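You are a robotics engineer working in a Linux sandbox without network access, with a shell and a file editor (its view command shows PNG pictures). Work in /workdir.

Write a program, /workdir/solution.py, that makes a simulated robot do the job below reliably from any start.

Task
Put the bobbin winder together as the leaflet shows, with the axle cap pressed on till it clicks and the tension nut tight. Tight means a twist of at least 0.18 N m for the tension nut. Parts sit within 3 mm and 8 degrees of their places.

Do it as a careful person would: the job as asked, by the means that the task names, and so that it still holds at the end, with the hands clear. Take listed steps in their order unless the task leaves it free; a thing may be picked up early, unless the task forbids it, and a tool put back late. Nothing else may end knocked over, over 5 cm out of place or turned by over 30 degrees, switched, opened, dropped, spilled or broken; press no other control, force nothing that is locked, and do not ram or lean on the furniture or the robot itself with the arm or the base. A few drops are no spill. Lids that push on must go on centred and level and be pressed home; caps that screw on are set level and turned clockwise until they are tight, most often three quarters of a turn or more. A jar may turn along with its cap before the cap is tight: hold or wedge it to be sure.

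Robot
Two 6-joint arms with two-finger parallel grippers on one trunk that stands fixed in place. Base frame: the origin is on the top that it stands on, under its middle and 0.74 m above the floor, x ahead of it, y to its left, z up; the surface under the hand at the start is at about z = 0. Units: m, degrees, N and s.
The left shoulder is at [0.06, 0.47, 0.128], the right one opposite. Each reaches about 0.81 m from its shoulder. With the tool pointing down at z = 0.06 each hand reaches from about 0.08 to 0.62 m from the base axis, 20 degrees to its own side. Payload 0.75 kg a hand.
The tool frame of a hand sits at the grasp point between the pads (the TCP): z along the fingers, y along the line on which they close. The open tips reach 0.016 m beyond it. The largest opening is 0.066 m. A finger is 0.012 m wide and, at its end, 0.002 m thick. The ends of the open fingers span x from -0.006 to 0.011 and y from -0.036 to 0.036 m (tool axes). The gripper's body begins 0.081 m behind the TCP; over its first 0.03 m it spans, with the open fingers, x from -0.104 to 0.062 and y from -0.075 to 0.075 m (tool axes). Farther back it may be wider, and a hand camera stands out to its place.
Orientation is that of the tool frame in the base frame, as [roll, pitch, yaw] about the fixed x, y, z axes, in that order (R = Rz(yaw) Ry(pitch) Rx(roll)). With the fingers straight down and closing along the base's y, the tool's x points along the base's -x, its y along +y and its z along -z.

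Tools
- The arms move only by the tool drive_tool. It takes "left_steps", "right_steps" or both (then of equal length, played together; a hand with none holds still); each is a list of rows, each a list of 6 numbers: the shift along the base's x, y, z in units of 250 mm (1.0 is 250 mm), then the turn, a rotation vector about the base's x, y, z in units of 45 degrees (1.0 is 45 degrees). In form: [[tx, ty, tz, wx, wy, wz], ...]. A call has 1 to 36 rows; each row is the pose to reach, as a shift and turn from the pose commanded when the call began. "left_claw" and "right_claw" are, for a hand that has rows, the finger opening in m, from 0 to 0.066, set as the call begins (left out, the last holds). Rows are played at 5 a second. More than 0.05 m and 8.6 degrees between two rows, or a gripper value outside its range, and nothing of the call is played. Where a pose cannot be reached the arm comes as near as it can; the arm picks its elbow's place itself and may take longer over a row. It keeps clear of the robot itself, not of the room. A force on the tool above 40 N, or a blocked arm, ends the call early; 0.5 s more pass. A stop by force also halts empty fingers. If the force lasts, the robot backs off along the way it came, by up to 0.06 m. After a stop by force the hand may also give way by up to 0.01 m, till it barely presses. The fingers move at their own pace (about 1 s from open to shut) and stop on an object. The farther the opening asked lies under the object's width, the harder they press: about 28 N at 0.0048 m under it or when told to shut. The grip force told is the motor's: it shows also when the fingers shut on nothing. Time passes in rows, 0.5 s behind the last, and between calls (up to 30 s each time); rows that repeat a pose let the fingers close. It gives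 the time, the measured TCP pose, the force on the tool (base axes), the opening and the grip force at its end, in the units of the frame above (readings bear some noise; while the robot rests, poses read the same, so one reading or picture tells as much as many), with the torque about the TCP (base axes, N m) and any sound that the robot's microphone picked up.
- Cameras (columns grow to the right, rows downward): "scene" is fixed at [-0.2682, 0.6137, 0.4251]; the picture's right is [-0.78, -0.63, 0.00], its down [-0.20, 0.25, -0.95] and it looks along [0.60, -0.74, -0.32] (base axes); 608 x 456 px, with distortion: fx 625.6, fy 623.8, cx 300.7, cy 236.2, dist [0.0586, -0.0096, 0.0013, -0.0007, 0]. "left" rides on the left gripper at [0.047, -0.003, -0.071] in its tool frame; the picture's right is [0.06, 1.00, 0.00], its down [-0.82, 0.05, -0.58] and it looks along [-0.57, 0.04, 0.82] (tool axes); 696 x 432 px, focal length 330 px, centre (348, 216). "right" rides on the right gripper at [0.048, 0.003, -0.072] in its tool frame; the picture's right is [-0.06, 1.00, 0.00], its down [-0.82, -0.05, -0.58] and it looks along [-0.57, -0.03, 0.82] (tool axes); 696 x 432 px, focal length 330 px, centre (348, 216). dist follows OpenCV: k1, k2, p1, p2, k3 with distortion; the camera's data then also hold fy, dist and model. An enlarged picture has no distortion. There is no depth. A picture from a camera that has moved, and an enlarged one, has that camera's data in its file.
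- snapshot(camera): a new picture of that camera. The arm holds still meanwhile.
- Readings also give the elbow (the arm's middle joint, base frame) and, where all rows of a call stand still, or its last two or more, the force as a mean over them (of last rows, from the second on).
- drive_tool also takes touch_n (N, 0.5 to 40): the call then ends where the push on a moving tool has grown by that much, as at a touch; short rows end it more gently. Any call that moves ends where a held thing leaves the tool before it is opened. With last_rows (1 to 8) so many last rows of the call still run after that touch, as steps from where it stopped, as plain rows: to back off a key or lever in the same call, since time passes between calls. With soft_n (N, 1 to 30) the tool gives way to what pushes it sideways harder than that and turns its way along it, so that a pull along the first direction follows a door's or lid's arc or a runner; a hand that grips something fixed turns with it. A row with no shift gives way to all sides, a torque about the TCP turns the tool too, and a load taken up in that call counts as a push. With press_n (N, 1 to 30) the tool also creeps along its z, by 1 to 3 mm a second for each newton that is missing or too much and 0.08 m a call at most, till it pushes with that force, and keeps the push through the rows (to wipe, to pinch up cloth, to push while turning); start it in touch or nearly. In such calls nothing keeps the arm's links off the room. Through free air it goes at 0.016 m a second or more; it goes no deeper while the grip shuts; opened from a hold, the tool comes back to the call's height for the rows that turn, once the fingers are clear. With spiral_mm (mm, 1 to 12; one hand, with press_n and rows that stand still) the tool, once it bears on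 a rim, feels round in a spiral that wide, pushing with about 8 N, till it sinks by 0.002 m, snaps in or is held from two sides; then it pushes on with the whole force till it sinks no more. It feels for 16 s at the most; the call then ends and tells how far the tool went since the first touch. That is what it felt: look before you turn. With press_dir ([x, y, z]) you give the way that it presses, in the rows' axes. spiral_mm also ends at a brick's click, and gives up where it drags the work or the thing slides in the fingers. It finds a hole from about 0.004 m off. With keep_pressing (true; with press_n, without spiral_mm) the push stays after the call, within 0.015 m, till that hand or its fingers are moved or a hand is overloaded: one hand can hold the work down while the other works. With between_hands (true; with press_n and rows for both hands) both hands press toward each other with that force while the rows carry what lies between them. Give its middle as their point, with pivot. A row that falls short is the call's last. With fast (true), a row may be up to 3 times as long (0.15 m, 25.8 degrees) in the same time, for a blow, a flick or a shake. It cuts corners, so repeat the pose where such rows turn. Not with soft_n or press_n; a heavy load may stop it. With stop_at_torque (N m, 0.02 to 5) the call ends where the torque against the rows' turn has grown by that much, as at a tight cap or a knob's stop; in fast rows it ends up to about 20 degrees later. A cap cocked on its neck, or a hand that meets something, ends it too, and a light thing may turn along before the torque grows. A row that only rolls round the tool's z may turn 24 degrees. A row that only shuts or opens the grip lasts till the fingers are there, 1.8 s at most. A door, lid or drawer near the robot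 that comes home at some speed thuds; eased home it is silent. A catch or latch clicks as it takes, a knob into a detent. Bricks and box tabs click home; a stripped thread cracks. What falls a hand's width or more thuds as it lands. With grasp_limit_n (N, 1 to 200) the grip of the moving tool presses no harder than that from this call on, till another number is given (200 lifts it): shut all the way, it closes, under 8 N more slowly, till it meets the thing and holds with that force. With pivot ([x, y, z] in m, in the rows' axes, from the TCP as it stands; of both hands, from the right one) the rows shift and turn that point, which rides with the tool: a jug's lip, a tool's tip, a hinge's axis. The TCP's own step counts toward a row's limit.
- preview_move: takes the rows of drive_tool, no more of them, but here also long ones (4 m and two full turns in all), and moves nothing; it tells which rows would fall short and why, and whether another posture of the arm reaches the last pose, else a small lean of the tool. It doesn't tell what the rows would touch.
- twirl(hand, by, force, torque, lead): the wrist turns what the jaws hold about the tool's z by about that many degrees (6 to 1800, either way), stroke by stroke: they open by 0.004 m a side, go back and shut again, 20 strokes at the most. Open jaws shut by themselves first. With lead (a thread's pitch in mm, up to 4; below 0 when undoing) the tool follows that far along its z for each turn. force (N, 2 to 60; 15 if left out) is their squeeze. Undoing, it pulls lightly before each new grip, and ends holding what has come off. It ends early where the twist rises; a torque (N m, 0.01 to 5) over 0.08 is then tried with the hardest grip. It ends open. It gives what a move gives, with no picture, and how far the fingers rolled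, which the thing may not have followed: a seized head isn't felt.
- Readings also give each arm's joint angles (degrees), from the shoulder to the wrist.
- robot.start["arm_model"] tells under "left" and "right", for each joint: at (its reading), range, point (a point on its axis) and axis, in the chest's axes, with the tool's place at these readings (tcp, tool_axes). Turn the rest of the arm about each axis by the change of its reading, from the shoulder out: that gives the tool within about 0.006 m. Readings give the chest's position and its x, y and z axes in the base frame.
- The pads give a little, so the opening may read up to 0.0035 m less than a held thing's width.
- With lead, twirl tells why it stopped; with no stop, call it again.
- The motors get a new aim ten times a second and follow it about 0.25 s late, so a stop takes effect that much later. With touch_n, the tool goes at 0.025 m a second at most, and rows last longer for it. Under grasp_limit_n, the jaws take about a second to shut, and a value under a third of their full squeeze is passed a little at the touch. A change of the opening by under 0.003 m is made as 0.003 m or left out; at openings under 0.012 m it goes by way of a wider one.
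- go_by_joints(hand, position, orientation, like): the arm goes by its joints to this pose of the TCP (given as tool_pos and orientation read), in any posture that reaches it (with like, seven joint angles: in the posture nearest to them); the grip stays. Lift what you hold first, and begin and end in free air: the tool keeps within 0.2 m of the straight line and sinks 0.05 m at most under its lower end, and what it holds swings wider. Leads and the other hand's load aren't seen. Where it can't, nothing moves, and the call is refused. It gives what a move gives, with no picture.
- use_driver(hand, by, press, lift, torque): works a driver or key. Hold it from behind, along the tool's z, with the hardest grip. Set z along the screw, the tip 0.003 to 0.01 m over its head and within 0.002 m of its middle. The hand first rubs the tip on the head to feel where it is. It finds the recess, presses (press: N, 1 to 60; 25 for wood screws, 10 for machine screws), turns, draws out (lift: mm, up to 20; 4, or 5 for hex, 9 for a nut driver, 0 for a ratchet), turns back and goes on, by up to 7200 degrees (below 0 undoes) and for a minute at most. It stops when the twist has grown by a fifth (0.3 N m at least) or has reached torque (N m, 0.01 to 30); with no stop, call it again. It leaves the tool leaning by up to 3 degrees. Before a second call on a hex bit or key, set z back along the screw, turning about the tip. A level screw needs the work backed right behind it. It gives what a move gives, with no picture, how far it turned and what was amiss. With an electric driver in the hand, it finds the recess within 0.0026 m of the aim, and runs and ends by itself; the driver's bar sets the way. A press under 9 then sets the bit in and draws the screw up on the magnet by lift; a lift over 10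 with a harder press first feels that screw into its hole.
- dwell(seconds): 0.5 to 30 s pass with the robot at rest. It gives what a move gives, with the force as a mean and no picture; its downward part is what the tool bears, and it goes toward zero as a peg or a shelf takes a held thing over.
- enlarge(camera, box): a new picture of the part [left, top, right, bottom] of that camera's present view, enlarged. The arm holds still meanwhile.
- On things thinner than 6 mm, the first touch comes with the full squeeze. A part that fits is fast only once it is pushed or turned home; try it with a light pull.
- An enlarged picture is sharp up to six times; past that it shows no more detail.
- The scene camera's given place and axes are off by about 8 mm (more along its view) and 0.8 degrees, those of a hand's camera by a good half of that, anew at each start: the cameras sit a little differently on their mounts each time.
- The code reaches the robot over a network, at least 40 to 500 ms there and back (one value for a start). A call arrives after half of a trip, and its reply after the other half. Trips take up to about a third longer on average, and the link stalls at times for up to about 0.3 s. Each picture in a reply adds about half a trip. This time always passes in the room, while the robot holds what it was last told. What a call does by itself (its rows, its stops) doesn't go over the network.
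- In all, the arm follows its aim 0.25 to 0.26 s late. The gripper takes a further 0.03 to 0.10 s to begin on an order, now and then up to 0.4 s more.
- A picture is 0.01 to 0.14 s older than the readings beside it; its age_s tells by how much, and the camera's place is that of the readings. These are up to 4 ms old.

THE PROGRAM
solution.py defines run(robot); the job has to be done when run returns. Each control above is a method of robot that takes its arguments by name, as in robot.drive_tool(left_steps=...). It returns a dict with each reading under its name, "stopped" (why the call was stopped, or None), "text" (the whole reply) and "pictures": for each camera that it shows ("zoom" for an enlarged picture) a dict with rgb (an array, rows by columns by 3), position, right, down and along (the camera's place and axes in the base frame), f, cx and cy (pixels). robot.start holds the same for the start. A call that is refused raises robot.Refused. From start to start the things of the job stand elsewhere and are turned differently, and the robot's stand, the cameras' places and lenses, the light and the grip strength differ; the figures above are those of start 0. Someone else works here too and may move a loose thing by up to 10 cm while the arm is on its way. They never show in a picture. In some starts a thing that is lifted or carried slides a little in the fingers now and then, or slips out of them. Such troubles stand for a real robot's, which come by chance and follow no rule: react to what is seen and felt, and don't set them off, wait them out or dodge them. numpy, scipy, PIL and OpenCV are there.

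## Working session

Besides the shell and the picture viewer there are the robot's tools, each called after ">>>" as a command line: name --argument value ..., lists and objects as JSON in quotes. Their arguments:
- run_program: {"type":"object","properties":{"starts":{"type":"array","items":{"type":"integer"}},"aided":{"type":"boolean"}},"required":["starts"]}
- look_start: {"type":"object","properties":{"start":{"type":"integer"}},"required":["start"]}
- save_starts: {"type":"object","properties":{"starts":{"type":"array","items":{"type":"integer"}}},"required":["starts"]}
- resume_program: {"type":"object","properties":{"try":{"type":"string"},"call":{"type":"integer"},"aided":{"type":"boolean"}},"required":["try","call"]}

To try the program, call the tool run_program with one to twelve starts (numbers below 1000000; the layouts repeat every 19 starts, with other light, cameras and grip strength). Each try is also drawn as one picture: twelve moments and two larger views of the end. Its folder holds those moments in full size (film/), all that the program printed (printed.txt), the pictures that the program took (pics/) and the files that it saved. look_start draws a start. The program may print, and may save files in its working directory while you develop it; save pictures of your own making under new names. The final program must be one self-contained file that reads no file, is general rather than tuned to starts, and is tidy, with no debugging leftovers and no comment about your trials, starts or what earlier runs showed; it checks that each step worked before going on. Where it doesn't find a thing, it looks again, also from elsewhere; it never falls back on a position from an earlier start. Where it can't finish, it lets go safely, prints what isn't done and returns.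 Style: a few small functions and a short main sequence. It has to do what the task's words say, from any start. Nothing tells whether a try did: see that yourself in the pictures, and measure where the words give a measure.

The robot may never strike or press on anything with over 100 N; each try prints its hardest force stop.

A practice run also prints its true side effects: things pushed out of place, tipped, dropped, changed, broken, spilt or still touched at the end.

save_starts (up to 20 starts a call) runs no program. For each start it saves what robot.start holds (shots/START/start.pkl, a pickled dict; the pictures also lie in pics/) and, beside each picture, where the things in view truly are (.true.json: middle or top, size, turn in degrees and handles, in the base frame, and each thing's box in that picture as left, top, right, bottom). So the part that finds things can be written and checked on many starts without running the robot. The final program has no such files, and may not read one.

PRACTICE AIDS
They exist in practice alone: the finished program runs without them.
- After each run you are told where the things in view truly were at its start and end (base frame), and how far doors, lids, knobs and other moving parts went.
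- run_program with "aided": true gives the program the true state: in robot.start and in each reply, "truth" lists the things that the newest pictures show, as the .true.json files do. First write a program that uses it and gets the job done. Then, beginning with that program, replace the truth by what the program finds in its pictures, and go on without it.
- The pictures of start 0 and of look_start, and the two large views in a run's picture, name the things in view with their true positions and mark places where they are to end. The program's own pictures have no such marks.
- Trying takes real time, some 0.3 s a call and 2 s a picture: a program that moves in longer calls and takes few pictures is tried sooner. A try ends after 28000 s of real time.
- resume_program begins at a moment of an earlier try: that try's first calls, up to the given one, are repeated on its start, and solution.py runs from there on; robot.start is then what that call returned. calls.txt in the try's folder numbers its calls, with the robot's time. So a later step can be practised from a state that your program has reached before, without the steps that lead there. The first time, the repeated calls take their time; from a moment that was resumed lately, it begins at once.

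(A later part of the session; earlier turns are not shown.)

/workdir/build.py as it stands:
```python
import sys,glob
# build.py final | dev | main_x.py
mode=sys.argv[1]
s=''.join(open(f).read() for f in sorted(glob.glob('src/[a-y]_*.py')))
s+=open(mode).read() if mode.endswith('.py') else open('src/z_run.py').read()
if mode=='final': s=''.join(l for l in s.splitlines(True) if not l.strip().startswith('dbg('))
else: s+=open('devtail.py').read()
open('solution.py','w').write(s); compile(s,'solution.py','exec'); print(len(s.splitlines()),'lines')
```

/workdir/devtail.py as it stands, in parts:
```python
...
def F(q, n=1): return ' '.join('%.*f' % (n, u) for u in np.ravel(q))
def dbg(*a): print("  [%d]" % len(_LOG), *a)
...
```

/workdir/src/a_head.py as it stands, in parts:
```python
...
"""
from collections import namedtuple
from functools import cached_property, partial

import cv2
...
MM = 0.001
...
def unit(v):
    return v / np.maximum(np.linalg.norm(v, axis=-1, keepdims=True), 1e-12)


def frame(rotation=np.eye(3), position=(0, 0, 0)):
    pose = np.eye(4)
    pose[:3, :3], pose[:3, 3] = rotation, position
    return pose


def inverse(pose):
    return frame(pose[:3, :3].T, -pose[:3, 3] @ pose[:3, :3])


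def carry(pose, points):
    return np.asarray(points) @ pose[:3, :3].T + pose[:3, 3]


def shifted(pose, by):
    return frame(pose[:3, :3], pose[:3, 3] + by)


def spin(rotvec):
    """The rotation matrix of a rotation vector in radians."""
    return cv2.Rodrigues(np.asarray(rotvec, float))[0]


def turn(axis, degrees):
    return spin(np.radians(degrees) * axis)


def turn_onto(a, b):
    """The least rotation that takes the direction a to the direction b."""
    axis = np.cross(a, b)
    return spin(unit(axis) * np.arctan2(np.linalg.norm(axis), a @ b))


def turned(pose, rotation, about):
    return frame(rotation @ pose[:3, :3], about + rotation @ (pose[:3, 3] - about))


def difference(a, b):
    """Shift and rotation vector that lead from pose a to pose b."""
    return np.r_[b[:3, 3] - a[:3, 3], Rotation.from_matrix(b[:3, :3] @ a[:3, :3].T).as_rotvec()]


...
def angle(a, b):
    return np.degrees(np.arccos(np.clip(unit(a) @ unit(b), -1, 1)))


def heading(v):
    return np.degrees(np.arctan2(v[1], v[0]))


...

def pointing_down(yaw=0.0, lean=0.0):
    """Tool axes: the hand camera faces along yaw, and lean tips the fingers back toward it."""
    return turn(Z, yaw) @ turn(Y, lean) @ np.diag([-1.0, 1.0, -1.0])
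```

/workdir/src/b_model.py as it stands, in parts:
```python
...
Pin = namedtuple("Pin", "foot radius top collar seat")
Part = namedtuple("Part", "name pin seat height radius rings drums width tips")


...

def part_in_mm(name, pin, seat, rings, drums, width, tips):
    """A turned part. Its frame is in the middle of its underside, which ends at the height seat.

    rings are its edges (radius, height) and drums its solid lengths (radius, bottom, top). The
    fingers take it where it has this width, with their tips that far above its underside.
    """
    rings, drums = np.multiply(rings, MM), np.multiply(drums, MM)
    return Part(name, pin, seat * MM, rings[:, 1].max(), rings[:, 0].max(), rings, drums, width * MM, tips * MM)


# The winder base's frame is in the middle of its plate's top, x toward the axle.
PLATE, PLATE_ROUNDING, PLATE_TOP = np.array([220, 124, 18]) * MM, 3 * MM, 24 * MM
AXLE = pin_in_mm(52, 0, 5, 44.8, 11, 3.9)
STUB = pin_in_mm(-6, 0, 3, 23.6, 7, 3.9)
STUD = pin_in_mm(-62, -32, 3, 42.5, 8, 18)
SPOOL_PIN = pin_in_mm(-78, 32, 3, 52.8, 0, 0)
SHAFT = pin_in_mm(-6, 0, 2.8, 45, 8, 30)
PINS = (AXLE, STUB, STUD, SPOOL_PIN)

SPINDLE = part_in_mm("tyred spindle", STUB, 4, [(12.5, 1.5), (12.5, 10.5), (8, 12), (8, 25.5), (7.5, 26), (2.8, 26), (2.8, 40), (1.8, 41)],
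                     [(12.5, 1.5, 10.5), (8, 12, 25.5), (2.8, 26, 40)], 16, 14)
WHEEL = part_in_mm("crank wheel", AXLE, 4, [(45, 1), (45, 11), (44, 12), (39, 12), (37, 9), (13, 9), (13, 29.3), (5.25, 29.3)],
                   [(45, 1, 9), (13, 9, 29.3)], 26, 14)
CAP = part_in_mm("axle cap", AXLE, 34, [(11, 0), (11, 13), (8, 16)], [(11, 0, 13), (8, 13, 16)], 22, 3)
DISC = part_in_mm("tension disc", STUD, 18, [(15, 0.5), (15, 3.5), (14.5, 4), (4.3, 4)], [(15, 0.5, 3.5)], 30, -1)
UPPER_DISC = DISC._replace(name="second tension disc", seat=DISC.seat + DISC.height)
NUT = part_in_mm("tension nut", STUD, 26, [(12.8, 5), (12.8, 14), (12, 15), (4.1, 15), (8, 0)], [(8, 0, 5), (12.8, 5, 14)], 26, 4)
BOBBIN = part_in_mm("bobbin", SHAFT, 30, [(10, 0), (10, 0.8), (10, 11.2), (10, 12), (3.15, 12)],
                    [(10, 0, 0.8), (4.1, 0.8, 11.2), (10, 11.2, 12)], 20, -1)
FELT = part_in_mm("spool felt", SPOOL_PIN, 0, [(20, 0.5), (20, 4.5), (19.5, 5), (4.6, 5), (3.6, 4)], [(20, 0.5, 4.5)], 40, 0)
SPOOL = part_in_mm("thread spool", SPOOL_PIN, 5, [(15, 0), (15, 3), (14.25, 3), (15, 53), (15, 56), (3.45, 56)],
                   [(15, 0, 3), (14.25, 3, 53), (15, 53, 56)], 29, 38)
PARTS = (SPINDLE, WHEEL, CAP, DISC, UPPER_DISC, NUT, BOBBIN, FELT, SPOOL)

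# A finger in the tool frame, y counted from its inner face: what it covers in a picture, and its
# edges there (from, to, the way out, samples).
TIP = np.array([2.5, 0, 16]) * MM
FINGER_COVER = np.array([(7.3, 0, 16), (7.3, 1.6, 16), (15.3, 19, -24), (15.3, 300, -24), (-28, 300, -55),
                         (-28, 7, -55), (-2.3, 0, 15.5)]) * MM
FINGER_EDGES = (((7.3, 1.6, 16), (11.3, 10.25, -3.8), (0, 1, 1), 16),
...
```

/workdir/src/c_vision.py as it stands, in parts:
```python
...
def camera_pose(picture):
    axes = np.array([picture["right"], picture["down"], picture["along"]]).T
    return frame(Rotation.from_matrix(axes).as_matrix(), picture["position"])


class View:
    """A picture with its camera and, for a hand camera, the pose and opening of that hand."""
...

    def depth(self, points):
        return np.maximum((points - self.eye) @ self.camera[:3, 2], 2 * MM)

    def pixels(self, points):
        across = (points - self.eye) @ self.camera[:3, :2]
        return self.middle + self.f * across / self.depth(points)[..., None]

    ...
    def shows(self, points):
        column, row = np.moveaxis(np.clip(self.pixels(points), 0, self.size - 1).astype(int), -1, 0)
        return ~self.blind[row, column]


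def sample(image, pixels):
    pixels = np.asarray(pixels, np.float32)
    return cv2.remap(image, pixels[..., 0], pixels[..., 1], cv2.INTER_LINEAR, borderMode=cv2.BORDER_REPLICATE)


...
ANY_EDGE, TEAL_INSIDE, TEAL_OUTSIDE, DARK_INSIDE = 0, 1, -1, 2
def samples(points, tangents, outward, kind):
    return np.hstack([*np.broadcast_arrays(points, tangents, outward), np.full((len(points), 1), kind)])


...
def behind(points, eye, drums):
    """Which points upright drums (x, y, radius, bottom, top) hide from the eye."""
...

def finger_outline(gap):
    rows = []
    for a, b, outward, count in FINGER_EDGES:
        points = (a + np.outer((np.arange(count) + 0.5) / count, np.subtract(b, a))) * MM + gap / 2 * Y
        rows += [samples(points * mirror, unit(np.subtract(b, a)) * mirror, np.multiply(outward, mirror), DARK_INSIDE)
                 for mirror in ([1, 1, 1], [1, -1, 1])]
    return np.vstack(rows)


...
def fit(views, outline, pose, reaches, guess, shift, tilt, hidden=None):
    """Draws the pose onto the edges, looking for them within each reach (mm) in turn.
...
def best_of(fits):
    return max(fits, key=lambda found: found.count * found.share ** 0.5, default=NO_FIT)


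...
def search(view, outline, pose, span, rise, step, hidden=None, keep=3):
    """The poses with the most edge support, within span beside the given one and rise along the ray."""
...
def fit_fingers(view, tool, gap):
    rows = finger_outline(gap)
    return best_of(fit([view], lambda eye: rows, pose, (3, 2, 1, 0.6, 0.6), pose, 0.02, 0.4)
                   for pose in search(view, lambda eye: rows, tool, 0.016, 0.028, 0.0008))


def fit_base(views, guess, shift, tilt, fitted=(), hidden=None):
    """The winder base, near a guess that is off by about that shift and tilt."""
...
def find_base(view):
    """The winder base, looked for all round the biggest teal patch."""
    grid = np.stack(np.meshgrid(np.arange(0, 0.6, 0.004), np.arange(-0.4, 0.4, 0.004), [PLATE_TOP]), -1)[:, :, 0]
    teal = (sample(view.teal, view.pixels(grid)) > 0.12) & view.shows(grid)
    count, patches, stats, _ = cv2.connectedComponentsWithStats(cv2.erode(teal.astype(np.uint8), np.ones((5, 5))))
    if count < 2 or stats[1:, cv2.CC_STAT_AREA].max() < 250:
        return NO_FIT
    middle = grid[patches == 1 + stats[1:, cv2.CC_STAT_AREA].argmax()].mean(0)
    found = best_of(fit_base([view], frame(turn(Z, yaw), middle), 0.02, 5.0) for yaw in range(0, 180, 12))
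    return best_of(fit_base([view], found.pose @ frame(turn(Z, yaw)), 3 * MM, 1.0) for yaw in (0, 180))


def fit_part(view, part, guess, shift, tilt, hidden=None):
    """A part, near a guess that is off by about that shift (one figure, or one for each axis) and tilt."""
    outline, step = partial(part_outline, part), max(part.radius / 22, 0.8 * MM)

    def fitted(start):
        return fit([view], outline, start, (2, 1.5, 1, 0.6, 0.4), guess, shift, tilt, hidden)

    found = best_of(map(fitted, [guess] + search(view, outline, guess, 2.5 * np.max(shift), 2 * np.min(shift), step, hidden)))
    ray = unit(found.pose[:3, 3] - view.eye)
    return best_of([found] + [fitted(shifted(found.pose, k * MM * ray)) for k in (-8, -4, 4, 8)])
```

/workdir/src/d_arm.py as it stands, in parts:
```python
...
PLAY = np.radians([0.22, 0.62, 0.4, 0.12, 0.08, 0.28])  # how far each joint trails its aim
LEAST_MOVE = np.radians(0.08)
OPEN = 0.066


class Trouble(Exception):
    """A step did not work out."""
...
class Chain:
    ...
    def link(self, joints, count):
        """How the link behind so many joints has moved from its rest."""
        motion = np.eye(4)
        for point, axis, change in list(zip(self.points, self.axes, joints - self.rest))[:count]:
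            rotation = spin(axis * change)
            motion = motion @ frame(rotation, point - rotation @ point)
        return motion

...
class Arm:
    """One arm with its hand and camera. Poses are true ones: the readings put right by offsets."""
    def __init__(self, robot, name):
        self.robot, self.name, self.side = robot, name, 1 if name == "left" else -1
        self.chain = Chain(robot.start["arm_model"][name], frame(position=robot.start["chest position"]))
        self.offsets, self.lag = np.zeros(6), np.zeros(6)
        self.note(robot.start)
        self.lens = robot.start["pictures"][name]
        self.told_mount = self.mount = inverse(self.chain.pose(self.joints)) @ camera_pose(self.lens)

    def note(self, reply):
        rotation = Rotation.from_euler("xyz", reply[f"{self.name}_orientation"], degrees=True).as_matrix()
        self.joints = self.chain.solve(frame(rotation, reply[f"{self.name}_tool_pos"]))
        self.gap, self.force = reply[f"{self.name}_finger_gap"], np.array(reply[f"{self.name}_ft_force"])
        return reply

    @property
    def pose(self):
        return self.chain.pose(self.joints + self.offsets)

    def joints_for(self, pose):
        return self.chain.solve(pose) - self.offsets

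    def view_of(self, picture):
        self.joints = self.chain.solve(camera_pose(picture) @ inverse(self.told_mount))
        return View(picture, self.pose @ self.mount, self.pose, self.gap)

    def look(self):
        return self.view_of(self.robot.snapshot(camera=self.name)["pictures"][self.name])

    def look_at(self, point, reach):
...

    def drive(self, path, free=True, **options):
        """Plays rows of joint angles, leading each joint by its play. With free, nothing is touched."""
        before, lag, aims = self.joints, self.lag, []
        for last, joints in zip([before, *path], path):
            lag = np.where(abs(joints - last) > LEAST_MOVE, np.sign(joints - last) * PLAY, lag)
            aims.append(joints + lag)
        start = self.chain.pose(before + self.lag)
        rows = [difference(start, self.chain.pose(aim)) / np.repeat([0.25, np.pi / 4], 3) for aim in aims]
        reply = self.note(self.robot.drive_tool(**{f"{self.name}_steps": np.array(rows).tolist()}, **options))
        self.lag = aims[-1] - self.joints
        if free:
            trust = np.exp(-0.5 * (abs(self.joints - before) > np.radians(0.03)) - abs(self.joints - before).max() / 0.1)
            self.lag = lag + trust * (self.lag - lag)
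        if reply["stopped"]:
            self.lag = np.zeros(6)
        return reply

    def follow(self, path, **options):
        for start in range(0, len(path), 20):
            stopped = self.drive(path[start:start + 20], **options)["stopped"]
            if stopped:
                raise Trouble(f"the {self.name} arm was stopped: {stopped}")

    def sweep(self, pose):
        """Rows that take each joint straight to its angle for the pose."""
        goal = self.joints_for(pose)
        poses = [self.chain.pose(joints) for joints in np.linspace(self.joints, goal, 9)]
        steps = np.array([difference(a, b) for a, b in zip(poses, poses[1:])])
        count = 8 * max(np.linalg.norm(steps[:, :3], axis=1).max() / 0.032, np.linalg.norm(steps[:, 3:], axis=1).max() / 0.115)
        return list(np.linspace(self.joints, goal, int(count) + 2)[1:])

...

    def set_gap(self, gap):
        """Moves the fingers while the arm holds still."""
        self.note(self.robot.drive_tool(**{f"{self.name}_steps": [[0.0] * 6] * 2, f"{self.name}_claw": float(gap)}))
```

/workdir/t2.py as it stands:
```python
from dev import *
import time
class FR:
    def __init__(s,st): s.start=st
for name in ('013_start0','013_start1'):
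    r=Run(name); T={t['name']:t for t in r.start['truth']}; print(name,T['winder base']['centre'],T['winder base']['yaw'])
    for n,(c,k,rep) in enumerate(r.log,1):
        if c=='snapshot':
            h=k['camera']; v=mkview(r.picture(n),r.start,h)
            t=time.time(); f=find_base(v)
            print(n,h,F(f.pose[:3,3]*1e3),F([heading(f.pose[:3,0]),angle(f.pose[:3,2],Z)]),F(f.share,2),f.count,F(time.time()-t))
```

View /workdir/v/a.png

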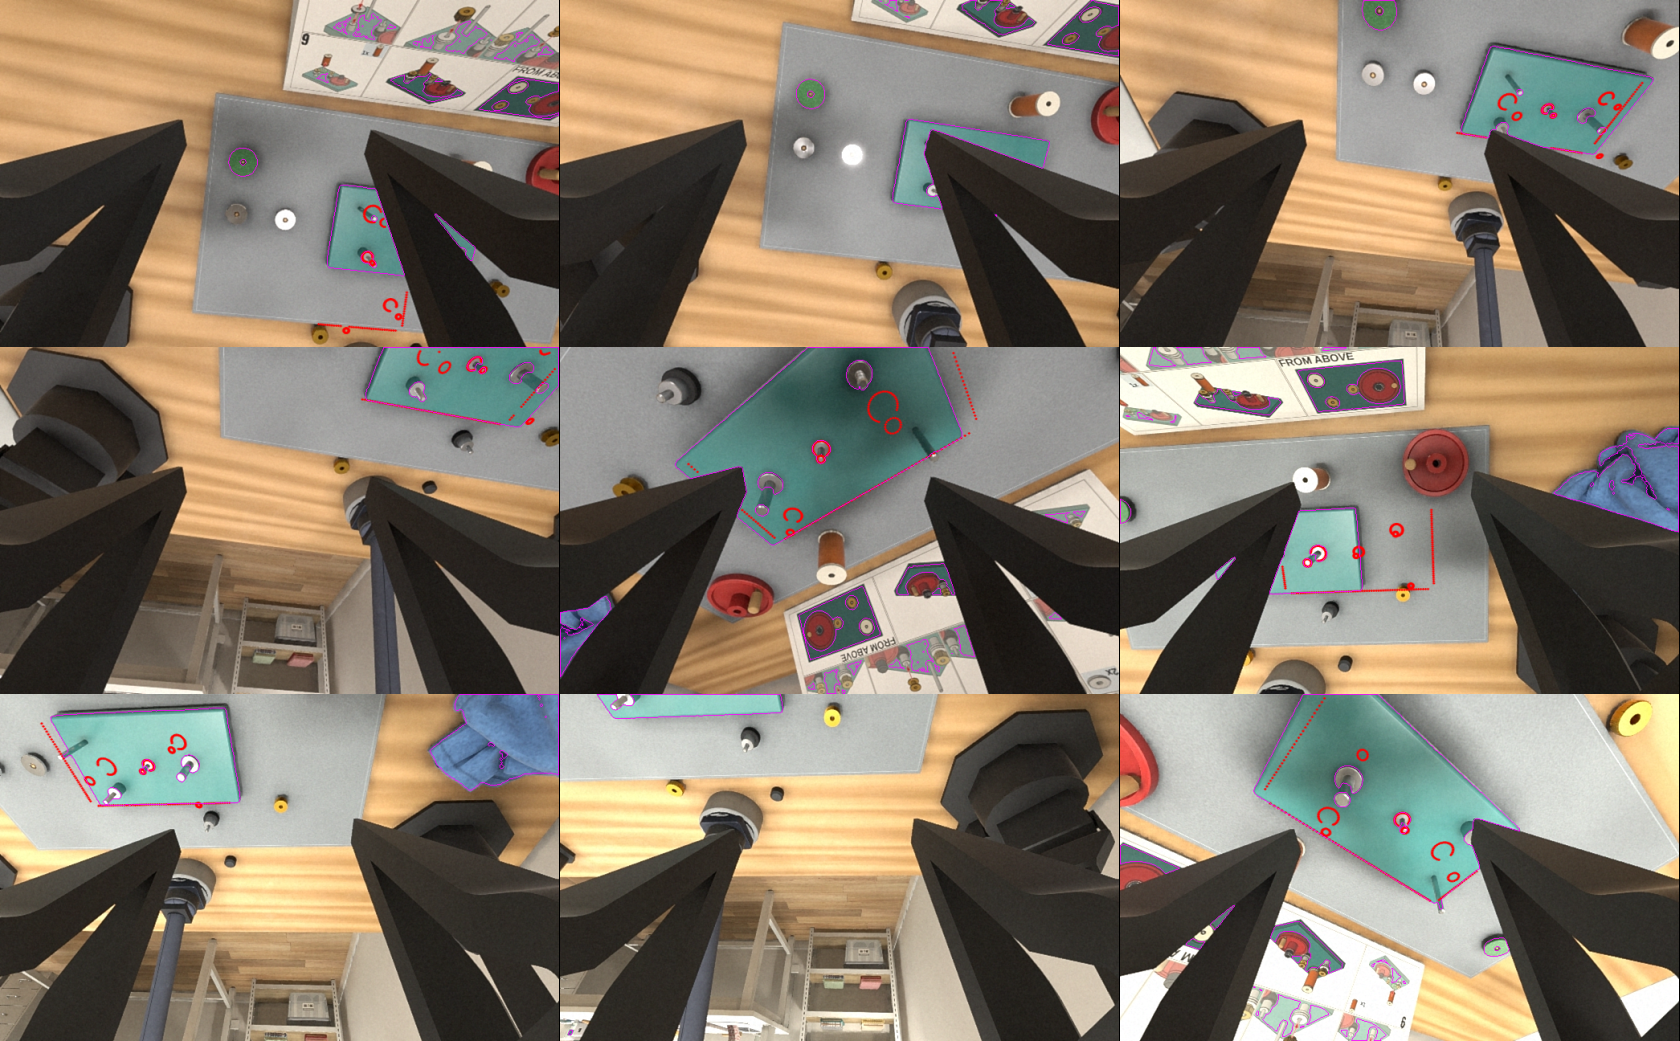

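```bash
cd /workdir && python3 - <<'EOF'
s=open('src/c_vision.py').read()
s=s.replace("for yaw in range(0, 180, 12))","for yaw in range(0, 360, 10))").replace("found.pose @ frame(turn(Z, yaw)), 3 * MM, 1.0) for yaw in (0, 180))","found.pose @ frame(turn(Z, yaw)), 0.01, 5.0) for yaw in (0, 180))")
open('src/c_vision.py','w').write(s)
EOF
python3 t2.py
```

```text
013_start0 [0.233, -0.012, 0.042] 132.0
4 left    0.0    0.0    0.0    0.0    0.0   0.00 0    0.0
6 left  239.4    3.6   16.5  130.9    2.9   0.90 157    2.4
8 left  229.1    3.1   14.4  130.0    2.2   0.94 287    2.4
10 left  231.8    1.4   14.9  130.2    1.9   0.98 184    2.3
12 left  236.3   -7.1   27.2  131.2    2.0   0.90 296    2.6
14 left  239.9   -9.5   25.8  129.6    2.5   0.94 300    2.6
30 right  230.4  -18.0   24.0  130.5    2.3   0.99 158    2.4
32 right  231.0  -23.3   17.6  130.4    1.8   0.95 104    2.5
34 right  224.3  -18.8   29.8  131.6    2.5   0.96 264    2.5
36 right  223.2  -22.6   26.1  131.7    2.5   0.93 177    2.6
38 right  235.0  -23.3   25.6  130.6    1.8   0.90 294    2.9
40 right  235.1  -25.5   21.7  130.6    2.4   0.87 252    2.8
013_start1 [0.242, -0.022, 0.042] -90.0
4 left  265.5   76.9   21.7  -17.9    1.0   0.29 67    2.4
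6 left    0.0    0.0    0.0    0.0    0.0   0.00 0    0.0
8 left  219.8  -16.5   29.3  -95.8    0.8   1.00 222    2.4
10 left  220.0  -28.1   33.0  -95.6    1.8   0.97 235    2.5
12 left  234.5  -20.8   24.6  -95.6    2.0   0.80 283    2.8
14 left  239.3  -25.4   25.0  -96.0    0.7   0.90 256    2.7
30 right  315.6  -81.4   27.1 -179.7    1.5   0.36 101    2.4
32 right  266.8  -23.5   25.2  -89.9    3.8   0.96 194    2.5
34 right  265.2  -33.0   11.7  -91.0    4.2   0.92 258    2.5
36 right    0.0    0.0    0.0    0.0    0.0   0.00 0    0.0
38 right  256.5  -15.2   26.7  -89.6    4.5   0.88 290    2.9
40 right  258.3  -18.7   23.9  -89.1    4.8   0.92 231    2.7
```

```bash
cd /workdir && python3 - <<'EOF'
s=open('src/a_head.py').read()
s=s.replace("from collections import namedtuple\n","from collections import namedtuple\nfrom dataclasses import dataclass, replace\n")
s=s.replace('''def pointing_down(''','''def upright(pose):
    return frame(turn_onto(pose[:3, 2], Z) @ pose[:3, :3], pose[:3, 3])


def pointing_down(''')
open('src/a_head.py','w').write(s)

s=open('src/b_model.py').read()
s=s.replace('''Part = namedtuple("Part", "name pin seat height radius rings drums width tips")
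''','''

@dataclass(eq=False)
class Part:
    """A turned part. Its frame is in the middle of its underside, which ends at the height seat.

    rings are its edges (radius, height) and drums its solid lengths (radius, bottom, top). The
    fingers take it where it has this width, round the height grip and with their tips not below tips.
    """
    name: str
    pin: Pin
    rings: np.ndarray
    drums: np.ndarray
    radius: float
    height: float
    seat: float
    width: float
    grip: float
    tips: float
''')
a=s.index('def part_in_mm'); b=s.index("# The winder base's frame")
s=s[:a]+'''def part_in_mm(name, pin, rings, drums, **sizes):
    rings, drums = np.multiply(rings, MM), np.multiply(drums, MM)
    return Part(name, pin, rings, drums, *rings.max(0), **{key: size * MM for key, size in sizes.items()})


'''+s[b:]
a=s.index('SPINDLE = '); b=s.index('PARTS = ')
s=s[:a]+'''SPINDLE = part_in_mm("tyred spindle", STUB,
                     [(12.5, 1.5), (12.5, 10.5), (8, 12), (8, 25.5), (7.5, 26), (2.8, 26), (2.8, 40), (1.8, 41)],
                     [(12.5, 1.5, 10.5), (8, 12, 25.5), (2.8, 26, 40)], seat=4, width=16, grip=21, tips=15)
WHEEL = part_in_mm("crank wheel", AXLE, [(45, 1), (45, 11), (44, 12), (39, 12), (37, 9), (13, 9), (13, 29.3), (5.25, 29.3)],
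                   [(45, 1, 9), (13, 9, 29.3)], seat=4, width=26, grip=22, tips=14)
HANDLE = part_in_mm("crank handle", None, [(6, 12), (6, 41), (5, 42)], [(6, 12, 41)], seat=0, width=12, grip=0, tips=0)
HANDLE_FOOT = 35 * MM * X
CAP = part_in_mm("axle cap", AXLE, [(11, 0), (11, 13), (8, 16)], [(11, 0, 13), (8, 13, 16)], seat=34, width=22, grip=8, tips=3)
DISC = part_in_mm("tension disc", STUD, [(15, 0.5), (15, 3.5), (14.5, 4), (4.3, 4)], [(15, 0.5, 3.5)],
                  seat=18, width=30, grip=2, tips=-2.5)
UPPER_DISC = replace(DISC, name="second tension disc", seat=DISC.seat + DISC.height)
NUT = part_in_mm("tension nut", STUD, [(12.8, 5), (12.8, 14), (12, 15), (4.1, 15), (8, 0)], [(8, 0, 5), (12.8, 5, 14)],
                 seat=26, width=26, grip=9.5, tips=3.5)
BOBBIN = part_in_mm("bobbin", SHAFT, [(10, 0), (10, 0.8), (10, 11.2), (10, 12), (3.15, 12)],
                    [(10, 0, 0.8), (4.1, 0.8, 11.2), (10, 11.2, 12)], seat=30, width=20, grip=6, tips=-2.5)
FELT = part_in_mm("spool felt", SPOOL_PIN, [(20, 0.5), (20, 4.5), (19.5, 5), (4.6, 5), (3.6, 4)], [(20, 0.5, 4.5)],
                  seat=0, width=40, grip=2.5, tips=-2)
SPOOL = part_in_mm("thread spool", SPOOL_PIN, [(15, 0), (15, 3), (14.25, 3), (15, 53), (15, 56), (3.45, 56)],
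                   [(15, 0, 3), (14.25, 3, 53), (15, 53, 56)], seat=5, width=29, grip=47, tips=38)
'''+s[b:]
s=s.replace("AXLE = pin_in_mm","BOARD = np.array([330, 600, 6]) * MM\nAXLE = pin_in_mm")
open('src/b_model.py','w').write(s)

s=open('src/c_vision.py').read()
s=s.replace('''def finger_outline(''','''def board_outline(eye):
    corners = np.array([(1, 1, 1), (-1, 1, 1), (-1, -1, 1), (1, -1, 1)]) * BOARD / 2
    return np.vstack([samples(np.linspace(a, b, 40), unit(b - a), np.cross(unit(b - a), Z), TEAL_INSIDE)
                      for a, b in zip(corners, np.roll(corners, -1, 0))])


def finger_outline(''')
s=s.replace('''def fit_part(''','''def find_board(views, base):
    """The board on which the winder base stands."""
    guess = frame(position=base[:3, 3] * [1, 1, 0])
    starts = [frame(position=pose[:3, 3] * [1, 1, 0]) for view in views for pose in search(view, board_outline, guess, 0.16, 0, 0.005)]
    return best_of(fit(views, board_outline, start, (30, 20, 12, 8, 4), start, (0.1, 0.1, MM), (0.1, 0.1, 10)) for start in starts)


def find_handle(view, wheel):
    """The wheel's pose, turned till its x points at the wooden handle, which is far less red than the wheel."""
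    yaws = np.arange(0, 360, 2)
    poses = [wheel @ frame(turn(Z, yaw)) for yaw in yaws]
    points = np.array([carry(pose, HANDLE_FOOT + np.outer(np.linspace(0.014, 0.04, 10), Z)) for pose in poses])
    red, green, blue = np.moveaxis(sample(view.colour, view.pixels(points)), -1, 0)
    wooden = (green > 0.55 * red) & (blue < 0.8 * red) & view.shows(points)
    return poses[gaussian_filter1d(wooden @ np.linspace(2, 1, 10), 3, mode="wrap").argmax()]


def fit_part(''')
open('src/c_vision.py','w').write(s)

s=open('src/d_arm.py').read()
s=s.replace('''        self.told_mount = self.mount = inverse(self.chain.pose(self.joints)) @ camera_pose(self.lens)
''','''        self.told_mount = inverse(self.pose) @ camera_pose(self.lens)
        self.mount = self.measured_mount(self.lens)

    def measured_mount(self, picture):
        """The camera's pose in the tool frame, from where it sees the open fingers."""
        for _ in range(3):
            view = View(picture, camera_pose(picture))
            fingers = fit_fingers(view, view.camera @ inverse(self.told_mount), self.gap)
            if fingers.share > 0.6:
                return inverse(fingers.pose) @ view.camera
            self.follow(self.route([shifted(self.pose, 0.03 * self.side * Y)]))
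            picture = self.robot.snapshot(camera=self.name)["pictures"][self.name]
        raise Trouble(f"the {self.name} camera does not make out the fingers")
''')
s=s.replace('''    @property
    def pose(self):
        return self.chain.pose(self.joints + self.offsets)
''','''    @property
    def pose(self):
        return self.pose_at(self.joints)

    def pose_at(self, joints):
        return self.chain.pose(joints + self.offsets)
''')
s=s.replace('''    def view_of(''','''    def strain(self, pose):
        """0 for a pose well within the arm's range, 1 at its limit and more beyond it."""
        joints = self.joints_for(pose)
        to_limits = np.degrees(np.minimum(joints - self.chain.limits[:, 0], self.chain.limits[:, 1] - joints))
        to_limits[0] = MOST_INWARD - np.degrees(joints[0])
        reach = np.linalg.norm(carry(pose, self.chain.wrist_in_tool) - self.chain.shoulder)
        elbow_out = self.side * (carry(self.chain.link(joints, 2), self.chain.elbow) - self.chain.shoulder)[1]
        return max(0, *(1 - (to_limits - [1.5, 5, 5, 15, 4, 15]) / 6), 1 + (reach - LONGEST_REACH) / 0.03, elbow_out / 0.03)

    def view_of(''')
s=s.replace("OPEN = 0.066\n","MOST_INWARD = 76.5  # the first joint's turn at which the arm would come too near the trunk\nLONGEST_REACH = 0.588  # from shoulder to wrist\nOPEN = 0.066\n")
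a=s.index('    def sweep('); b=s.index('    def set_gap')
s=s[:a]+'''    def route(self, poses, step=0.03):
        """Rows of joint angles that take the hand straight from pose to pose, turning as its joints allow."""
        rows = [self.joints]
        for pose in poses:
            first, change = rows[-1], self.joints_for(pose) - rows[-1]
            probes = [self.pose_at(first + share * change) for share in np.linspace(0, 1, 5)]
            start, shift = probes[0][:3, 3], pose[:3, 3] - probes[0][:3, 3]
            turning = 4 * max(np.linalg.norm(difference(a, b)[3:]) for a, b in zip(probes, probes[1:]))
            count = int(max(np.linalg.norm(shift) / step, turning / 0.1)) + 1
            rows += [self.joints_for(frame(self.pose_at(first + share * change)[:3, :3], start + share * shift))
                     for share in np.arange(1, count + 1) / count]
        return rows[1:]

    def settle(self, pose, within, tries=6, step=0.015):
        """Goes straight to the pose and corrects till it is within that distance; the height counts a third."""
        for _ in range(tries):
            if np.linalg.norm(difference(self.pose, pose) * [1, 1, 0.33, 0.03, 0.03, 0.01]) < within:
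                break
            self.follow(self.route([pose], step))

    def ease(self):
        """Takes back the push that the arm has built up against something."""
        aim = self.joints + np.clip(self.lag, -PLAY / 2, PLAY / 2)
        self.send([aim, aim])

'''+s[b:]
a=s.index('    def drive('); b=s.index('    def follow')
s=s[:a]+'''    def send(self, aims, **options):
        start = self.chain.pose(self.joints + self.lag)
        rows = [difference(start, self.chain.pose(aim)) / np.repeat([0.25, np.pi / 4], 3) for aim in aims]
        reply = self.note(self.robot.drive_tool(**{f"{self.name}_steps": np.array(rows).tolist()}, **options))
        self.lag = np.zeros(6) if reply["stopped"] else aims[-1] - self.joints
        return reply

    def drive(self, path, free=True, **options):
        """Plays rows of joint angles, leading each joint by its play. With free, nothing is touched."""
        before, lag, aims = self.joints, self.lag, []
        for last, joints in zip([before, *path], path):
            lag = np.where(abs(joints - last) > LEAST_MOVE, np.sign(joints - last) * PLAY, lag)
            aims.append(joints + lag)
        reply = self.send(aims, **options)
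        if free and not reply["stopped"]:
            trust = np.exp(-0.5 * (abs(self.joints - before) > np.radians(0.03)) - abs(self.joints - before).max() / 0.1)
            self.lag = lag + trust * (self.lag - lag)
        return reply

'''+s[b:]
s=s.replace('''    def set_gap(self, gap):
        """Moves the fingers while the arm holds still."""
        self.note(self.robot.drive_tool(**{f"{self.name}_steps": [[0.0] * 6] * 2, f"{self.name}_claw": float(gap)}))
''','''    def hold_still(self, rows=2, **options):
        return self.note(self.robot.drive_tool(**{f"{self.name}_steps": [[0.0] * 6] * rows}, **options))

    def set_gap(self, gap, **options):
        self.hold_still(**{f"{self.name}_claw": float(min(gap, OPEN))}, **options)
''')
s=s.replace("range(0, len(path), 20)","range(0, len(path), 30)").replace("path[start:start + 20]","path[start:start + 30]")
open('src/d_arm.py','w').write(s)
EOF
cat > src/e_bench.py <<'EOF'

# ---------------------------------------------------------------- the room and the ways through it

CRUISE = 0.125  # the height of the fingertips, or of what they carry, on the way
MAST = [(0, 0, 0.05, 0, 0.08), (0, 0, 0.028, 0, 0.6)]
LEAFLET_GAP, LEAFLET_SLOPE = 0.015, 0.3  # it stands behind the board and leans away


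@lru_cache
def hand_points(gap):
    """Points all over the fingers, the gripper's body, the camera and the wrist, in the tool frame."""
    fingers = [(x, side * (gap / 2 / MM + y), 16 - up) for up in (0, 4, 8, 13, 19, 26, 33, 40, 50, 60, 72, 85) for side in (1, -1)
               for x in np.linspace(-2.3 - 0.36 * up, 7.3 + 0.2 * min(up, 40), 3 + up // 14)
               for y in np.linspace(0, min(1.6 + 0.437 * up, 30), 2 + (up > 20))]
    blocks = (((-40, 45), 75, (-111, -81)), ((-104, 0), 30, (-150, -81)), ((30, 95), 28, (-125, -68)), ((-45, 45), 45, (-240, -111)))
    body = [(x, y, z) for xs, half, zs in blocks for x in np.linspace(*xs, 5) for y in np.linspace(-half, half, 5) for z in np.linspace(*zs, 3)]
    return np.array(fingers + body) * MM


def part_drums(part, place):
    """Upright drums (x, y, radius, bottom, top) that make up a part at this place."""
    if angle(place[:3, 2], Z) > 15:
        x, y, z = carry(place, part.height / 2 * Z)
        return [(x, y, np.hypot(part.radius, part.height / 2), 0, z + part.radius)]
    x, y, z = place[:3, 3]
    drums = [(x, y, radius, z + bottom, z + top) for radius, bottom, top in part.drums]
    return drums + (part_drums(HANDLE, place @ frame(position=HANDLE_FOOT)) if part is WHEEL else [])


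class Bench:
    """The arms, and what is known of the board, the winder base and the parts."""

    def __init__(self, robot):
        self.arms = [Arm(robot, "left"), Arm(robot, "right")]
        self.board = self.base = None
        self.loose, self.fitted = {}, []

    def seat(self, part, yaw=0.0):
        return self.base @ frame(turn(Z, yaw), part.pin.foot + part.seat * Z)

    def drums(self, without=None):
        drums = list(MAST)
        for pin in PINS:
            x, y, z = carry(self.base, pin.foot)
            drums += [(x, y, pin.radius, z, z + pin.top), (x, y, pin.collar, z, z + pin.seat)]
        for part, place in [*self.loose.items(), *((part, self.seat(part)) for part in self.fitted)]:
            if part is not without:
                drums += part_drums(part, place)
        return drums

    def level(self, points):
        """The height of the table, the board or the plate under the points."""
        on_board = (abs(carry(inverse(self.board), points))[..., :2] < BOARD[:2] / 2).all(-1)
        on_plate = (abs(carry(inverse(self.base), points))[..., :2] < PLATE[:2] / 2).all(-1)
        return np.where(on_plate, PLATE_TOP, on_board * BOARD[2])

    def clearance(self, tool, gap, drums):
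        """How far the hand keeps from these drums, the plate, the leaflet and whatever lies beside the board."""
        points, (x, y, radius, _, top) = carry(tool, hand_points(round(gap, 3))), np.transpose(drums)[..., None]
        to_drums = np.maximum(np.hypot(points[:, 0] - x, points[:, 1] - y) - radius, points[:, 2] - top)
        high = points[points[:, 2] > carry(tool, TIP)[2] + 0.015]
        to_plate = (abs(carry(inverse(self.base), points) + PLATE[2] * Z) - PLATE * [0.5, 0.5, 1]).max(1)
        ahead, beside, up = carry(inverse(self.board), high).T
        to_leaflet = np.maximum(BOARD[0] / 2 + LEAFLET_GAP + LEAFLET_SLOPE * up - ahead, abs(beside) - 0.24)
        to_clutter = np.maximum(BOARD[1] / 2 + 0.09 - abs(beside), up - 0.12)
        over_plate = self.level(carry(tool, TIP)) == PLATE_TOP
        return min(to_drums.min(), to_leaflet.min(), to_clutter.min(), np.inf if over_plate else to_plate.min())

    def travel(self, arm, goal, hanging=0.0):
        """Takes the hand up, across and down to the goal; what it holds hangs that far below its tips."""
        def cruising(pose):
            return shifted(pose, max(CRUISE + hanging - carry(pose, TIP)[2], 0) * Z)

        def trouble_on(path):
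            poses = [arm.pose_at(joints) for joints in path[::2]]
            return (max(0.02 - min(self.clearance(pose, arm.gap, MAST) for pose in poses), 0)
                    + 0.01 * max(max(map(arm.strain, poses)) - 1, 0) + 1e-5 * len(path))

        start, end = cruising(arm.pose), cruising(goal)
        ways = [[start, end, goal]]
        for x, y in ((0.27, 0.2), (0.24, 0.1), (0.32, 0.28)):
            hub = (x, arm.side * y, max(start[2, 3], end[2, 3]))
            ways.append([start, frame(start[:3, :3], hub), frame(end[:3, :3], hub), end, goal])
        paths = [arm.route(way) for way in ways]
        arm.follow(paths[0] if self.board is None else min(paths, key=trouble_on))

    def park(self, arm):
        goal = frame(pointing_down(-90 * arm.side), (0.3, 0.36 * arm.side, 0.26))
        if np.linalg.norm(difference(arm.pose, goal)[:3]) > 0.03:
            self.travel(arm, goal)

    def make_room_for(self, arm):
        self.park(self.arms[arm is self.arms[0]])

    def hidden_by(self, without=None, more=()):
        """A test for the points that the other things hide."""
        drums = [drum for drum in [*self.drums(without), *more] if drum[2] > 6 * MM and drum[4] - drum[3] > 0]
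        return lambda view, points: behind(points, view.eye, [(x, y, r, a, b) for x, y, r, a, b in drums])

EOF
cat > src/f_survey.py <<'EOF'

# ---------------------------------------------------------------- looking round

LOOKOUTS = ((0.34, 0.2, 30), (0.26, 0.2, 25), (0.32, 0.2, -5), (0.26, 0.2, -15))  # x, y to the arm's own side, lean
Sighting = namedtuple("Sighting", "arm joints base spread")  # the base's pose in the camera's frame


def good(found, share=0.6, count=60):
    return found.share >= share and found.count >= count


def look_round(bench, arm):
    """Pictures from high above the arm's half of the table, each with its joint angles."""
    bench.make_room_for(arm)
    shots = []
    for x, y, lean in LOOKOUTS:
        bench.travel(arm, frame(pointing_down(180, lean), (x, arm.side * y, 0.31)))
        shots.append((arm.look(), arm.joints))
    return shots


def vantage(arm, point, yaw, distance):
    """A pose from which the camera sees the point above the fingers, facing about along yaw."""
    poses = []
    for aside, lean in product((0, 25, -25, 50, -50), (20, 10, 30, 0, -10)):
        axes = pointing_down(yaw + aside, lean)
        poses.append(frame(axes, point - axes @ (distance * turn(Y, -20) @ Z + arm.mount[:3, 3])))
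    return min(poses, key=lambda pose: max(arm.strain(pose), 0.5))


def sighting_of(arm, joints, view, found):
    return [Sighting(arm, joints, inverse(view.camera) @ found.pose, found.spread)] if good(found, 0.7, 100) else []


def calibrate(bench, sightings):
    """Finds the joint offsets and camera tilts with which all sightings show the base level and in one place."""
    mounts = {arm: arm.mount for arm in bench.arms}
    start = upright(sightings[-1].arm.pose_at(sightings[-1].joints) @ sightings[-1].arm.mount @ sightings[-1].base)
    doubts = np.r_[np.radians([1.5, 0.7, 0.7, 2.5, 2.5, 2.5, 0.4, 0.4, 0.4] * 2), 0.05, 0.05, 0.2]
    noise = np.diag(np.repeat([0.5 * MM, np.radians(0.15)], 3) ** 2)
    weights = [np.linalg.inv(np.linalg.cholesky(sighting.spread + noise)) for sighting in sightings]

    def errors(unknowns):
        values = unknowns * doubts
        for arm, own in zip(bench.arms, values[:18].reshape(2, 9)):
            arm.offsets, arm.mount = own[:6], turned(mounts[arm], spin(own[6:]), TIP)
        bench.base = frame(spin(values[20] * Z) @ start[:3, :3], (*(start[:2, 3] + values[18:20]), PLATE_TOP))
        return np.concatenate([unknowns] + [weight @ difference(bench.base, arm.pose_at(joints) @ arm.mount @ base)
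                                            for weight, (arm, joints, base, _) in zip(weights, sightings)])

    left = errors(least_squares(errors, np.zeros(21), loss="soft_l1", f_scale=2.0).x)
    dbg("calib", len(sightings), F(np.degrees(bench.arms[0].offsets)), "|", F(np.degrees(bench.arms[1].offsets)), "| tilt", F(left[6:9] * .4), F(left[15:18] * .4), "rms", F(left[21:].std(), 2), F(abs(left[21:]).max()), "base", F(bench.base[:3, 3] * 1e3), F(heading(bench.base[:3, 0])))
    return left


def sight_base(bench, arm, shots):
    """Sightings of the base in these pictures and in closer ones from three sides."""
    for view, _ in sorted(shots, key=lambda shot: -(shot[0].teal > 0.12)[~shot[0].blind].sum()):
        found = find_base(view) if bench.base is None else fit_base([view], bench.base, 0.025, 5.0)
        if good(found, 0.7, 120):
            bench.base = found.pose
            break
    if bench.base is None:
        return []
    sightings = [s for view, joints in shots for s in sighting_of(arm, joints, view, fit_base([view], bench.base, 0.015, 4.0))]
    for yaw in (-170, -90, -10):
        bench.travel(arm, vantage(arm, bench.base[:3, 3], arm.side * yaw, 0.23))
        view = arm.look()
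        sightings += sighting_of(arm, arm.joints, view, fit_base([view], bench.base, 0.015, 4.0))
    return sightings


def survey(bench):
    """Calibrates both arms on the winder base and finds the board. Gives the pictures from above."""
    shots, sightings = {}, []
    for arm in bench.arms * 2:
        if sum(sighting.arm is arm for sighting in sightings) < 3:
            shots[arm] = look_round(bench, arm)
            sightings += sight_base(bench, arm, shots[arm])
    if not all(sum(sighting.arm is arm for sighting in sightings) >= 2 for arm in bench.arms):
        raise Trouble("the winder base was not found")
    calibrate(bench, sightings)
    for arm in bench.arms:
        for view, joints in shots[arm]:
            view.place(arm.pose_at(joints), arm.mount)
    views = [view for arm in bench.arms for view, _ in shots[arm]]
    bench.board = upright(find_board(views, bench.base).pose)
    dbg("board", F(bench.board[:3, 3] * 1e3), F(heading(bench.board[:3, 0])))
    return views

EOF
python3 - <<'EOF'
s=open('/workdir/src/a_head.py').read()
s=s.replace("from functools import cached_property, partial\n","from functools import cached_property, lru_cache, partial\nfrom itertools import product\n")
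open('/workdir/src/a_head.py','w').write(s)
s=open('/workdir/src/c_vision.py').read()
s=s.replace('''    def depth(self, points):''','''    def place(self, tool, mount):
        self.tool, self.camera, self.eye = tool, tool @ mount, carry(tool, mount[:3, 3])

    def depth(self, points):''')
open('/workdir/src/c_vision.py','w').write(s)
EOF
cat > main_survey.py <<'EOF'
def run(robot):
    bench = Bench(robot)
    survey(bench)
    bench.park(bench.arms[1])
    T = {t['name']: t for c in _LOG for t in c[2].get('truth', [])}
    dbg([(T[n]['centre'], T[n]['yaw']) for n in ('winder base', 'bobbin winder board')])
EOF
python3 build.py main_survey.py
```

```text
925 lines
```

>>> run_program --starts '[3,14,10]' --aided true

```text
start 3: the program ran to its end; ended at 66 s after 32 calls; force stops 0; side effects: none; picture: runs/015_start3/film.png
truly, at the start (base frame, m): winder base middle [0.292, -0.022, 0.042], turned -90.0 degrees; crank wheel middle [0.372, -0.238, 0.027], turned -110.0 degrees; tyred spindle middle [0.183, -0.088, 0.027], turned -105.0 degrees; brass bobbin middle [0.222, -0.192, 0.02], turned -90.0 degrees; tension disc middle [0.292, 0.228, 0.016], turned -90.0 degrees; tension disc middle [0.292, 0.158, 0.016], turned -90.0 degrees; spool felt middle [0.367, 0.228, 0.017], turned -90.0 degrees; thread spool middle [0.426, 0.203, 0.034], turned 70.0 degrees; axle cap middle [0.197, -0.011, 0.014], turned -30.0 degrees; tension nut middle [0.153, 0.124, 0.014], turned -60.0 degrees; bobbin winder board middle [0.292, -0.022, 0.009], turned -90.0 degrees; bobbin winder leaflet middle [0.577, -0.017, 0.133], turned -92.0 degrees
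truly, at the end (base frame, m): winder base middle [0.292, -0.022, 0.042], turned -90.0 degrees; crank wheel middle [0.372, -0.238, 0.027], turned -110.0 degrees; tyred spindle middle [0.183, -0.088, 0.027], turned -105.0 degrees; brass bobbin middle [0.222, -0.192, 0.02], turned -90.0 degrees; tension disc middle [0.292, 0.228, 0.016], turned -90.0 degrees; tension disc middle [0.292, 0.158, 0.016], turned -90.0 degrees; spool felt middle [0.367, 0.228, 0.017], turned -90.0 degrees; thread spool middle [0.426, 0.203, 0.034], turned 70.0 degrees; axle cap middle [0.197, -0.011, 0.014], turned -30.0 degrees; tension nut middle [0.153, 0.124, 0.014], turned -60.0 degrees; blue toddler t-shirt middle [0.339, -0.506, 0.032], its own corners (two of the hem, then the upper outer ends) [[0.418, -0.502, 0.001], [0.346, -0.51, 0.001], [0.29, -0.408, 0.001], [0.394, -0.583, 0.001]], the middle of its top edge [0.255, -0.483, 0.005], 20% lying open; bobbin winder board middle [0.292, -0.022, 0.009], turned -90.0 degrees
  [31] calib 13 -0.2 0.3 0.1 0.6 -1.9 -2.0 | 1.7 0.0 0.0 -4.0 -2.4 4.4 | tilt -0.1 0.1 0.0 -0.1 0.1 0.1 rms 0.97 2.5 base 297.4 -23.2 24.0 -90.0
  [31] board 298.0 -23.3 -0.4 0.1
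  [32] [([0.292, -0.022, 0.042], -90.0), ([0.292, -0.022, 0.009], -90.0)]

start 14: the program ran to its end; ended at 67 s after 32 calls; force stops 0; side effects: none; picture: runs/015_start14/film.png
truly, at the start (base frame, m): winder base middle [0.415, 0.042, 0.042], turned 83.0 degrees; crank wheel middle [0.412, -0.183, 0.027], turned -131.0 degrees; tyred spindle middle [0.161, -0.105, 0.021], turned 116.0 degrees; brass bobbin middle [0.272, -0.142, 0.02], turned -90.0 degrees; tension disc middle [0.342, 0.278, 0.016], turned -90.0 degrees; tension disc middle [0.342, 0.208, 0.016], turned -90.0 degrees; spool felt middle [0.417, 0.278, 0.017], turned -90.0 degrees; thread spool middle [0.298, 0.135, 0.034], turned -21.0 degrees; axle cap middle [0.25, -0.016, 0.014], turned -143.0 degrees; tension nut middle [0.243, 0.097, 0.014], turned -53.0 degrees; bobbin winder board middle [0.342, 0.028, 0.009], turned -90.0 degrees; bobbin winder leaflet middle [0.622, 0.028, 0.133], turned -90.0 degrees; blue toddler t-shirt middle [0.389, -0.456, 0.032], its own corners (two of the hem, then the upper outer ends) [[0.468, -0.451, 0.001], [0.396, -0.46, 0.001], [0.34, -0.358, 0.001], [0.444, -0.533, 0.001]], the middle of its top edge [0.305, -0.433, 0.005], 20% lying open
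truly, at the end (base frame, m): winder base middle [0.415, 0.042, 0.042], turned 83.0 degrees; crank wheel middle [0.412, -0.183, 0.027], turned -131.0 degrees; tyred spindle middle [0.161, -0.105, 0.021], turned 116.0 degrees; brass bobbin middle [0.272, -0.142, 0.02], turned -90.0 degrees; tension disc middle [0.342, 0.278, 0.016], turned -90.0 degrees; tension disc middle [0.342, 0.208, 0.016], turned -90.0 degrees; spool felt middle [0.417, 0.278, 0.017], turned -90.0 degrees; thread spool middle [0.298, 0.135, 0.034], turned -21.0 degrees; axle cap middle [0.25, -0.016, 0.014], turned -143.0 degrees; tension nut middle [0.243, 0.097, 0.014], turned -53.0 degrees; blue toddler t-shirt middle [0.389, -0.456, 0.032], its own corners (two of the hem, then the upper outer ends) [[0.468, -0.451, 0.001], [0.396, -0.46, 0.001], [0.34, -0.358, 0.001], [0.444, -0.533, 0.001]], the middle of its top edge [0.305, -0.433, 0.005], 20% lying open; bobbin winder board middle [0.342, 0.028, 0.009], turned -90.0 degrees
  [31] calib 10 -1.0 -0.3 0.5 0.8 0.4 -2.9 | -0.7 -0.1 0.5 3.0 -1.7 0.1 | tilt 0.4 0.5 0.1 -0.4 0.5 -0.0 rms 0.88 2.9 base 416.4 46.3 24.0 83.2
  [31] board 343.2 31.5 -0.1 0.6
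  [32] [([0.415, 0.042, 0.042], 83.0), ([0.342, 0.028, 0.009], -90.0)]

start 10: the program ran to its end; ended at 73 s after 32 calls; force stops 0; side effects: none; picture: runs/015_start10/film.png
truly, at the start (base frame, m): winder base middle [0.205, 0.015, 0.042], turned -24.0 degrees; crank wheel middle [0.33, -0.166, 0.027], turned -90.0 degrees; tyred spindle middle [0.158, -0.306, 0.027], turned 177.0 degrees; brass bobbin middle [0.172, -0.192, 0.02], turned -90.0 degrees; tension disc middle [0.242, 0.228, 0.016], turned -90.0 degrees; tension disc middle [0.242, 0.158, 0.016], turned -90.0 degrees; spool felt middle [0.317, 0.228, 0.017], turned -90.0 degrees; thread spool middle [0.383, 0.031, 0.034], turned 10.0 degrees; axle cap middle [0.082, -0.215, 0.014], turned -168.0 degrees; tension nut middle [0.183, 0.316, 0.008], turned 147.0 degrees; bobbin winder board middle [0.242, -0.022, 0.009], turned -90.0 degrees; bobbin winder leaflet middle [0.53, -0.002, 0.133], turned -88.0 degrees; blue toddler t-shirt middle [0.289, -0.506, 0.032], its own corners (two of the hem, then the upper outer ends) [[0.368, -0.502, 0.001], [0.296, -0.51, 0.001], [0.24, -0.408, 0.001], [0.344, -0.583, 0.001]], the middle of its top edge [0.205, -0.483, 0.005], 20% lying open
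truly, at the end (base frame, m): winder base middle [0.205, 0.015, 0.042], turned -24.0 degrees; crank wheel middle [0.33, -0.166, 0.027], turned -90.0 degrees; tyred spindle middle [0.158, -0.306, 0.027], turned 177.0 degrees; brass bobbin middle [0.172, -0.192, 0.02], turned -90.0 degrees; tension disc middle [0.242, 0.228, 0.016], turned -90.0 degrees; tension disc middle [0.242, 0.158, 0.016], turned -90.0 degrees; spool felt middle [0.317, 0.228, 0.017], turned -90.0 degrees; thread spool middle [0.383, 0.031, 0.034], turned 10.0 degrees; axle cap middle [0.082, -0.215, 0.014], turned -168.0 degrees; tension nut middle [0.183, 0.316, 0.008], turned 147.0 degrees; blue toddler t-shirt middle [0.289, -0.506, 0.032], its own corners (two of the hem, then the upper outer ends) [[0.368, -0.502, 0.001], [0.296, -0.51, 0.001], [0.24, -0.408, 0.001], [0.344, -0.583, 0.001]], the middle of its top edge [0.205, -0.483, 0.005], 20% lying open; bobbin winder board middle [0.242, -0.022, 0.009], turned -90.0 degrees
  [31] calib 11 -0.6 0.6 -0.2 -0.9 0.9 -0.5 | 0.4 -0.5 0.7 1.7 -3.4 -2.5 | tilt 0.1 0.3 0.0 -0.1 0.0 -0.1 rms 1.09 3.4 base 209.9 17.7 24.0 -23.6
  [31] board 247.0 -18.5 -0.3 0.7
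  [32] [([0.205, 0.015, 0.042], -24.0), ([0.242, -0.022, 0.009], -90.0)]
```

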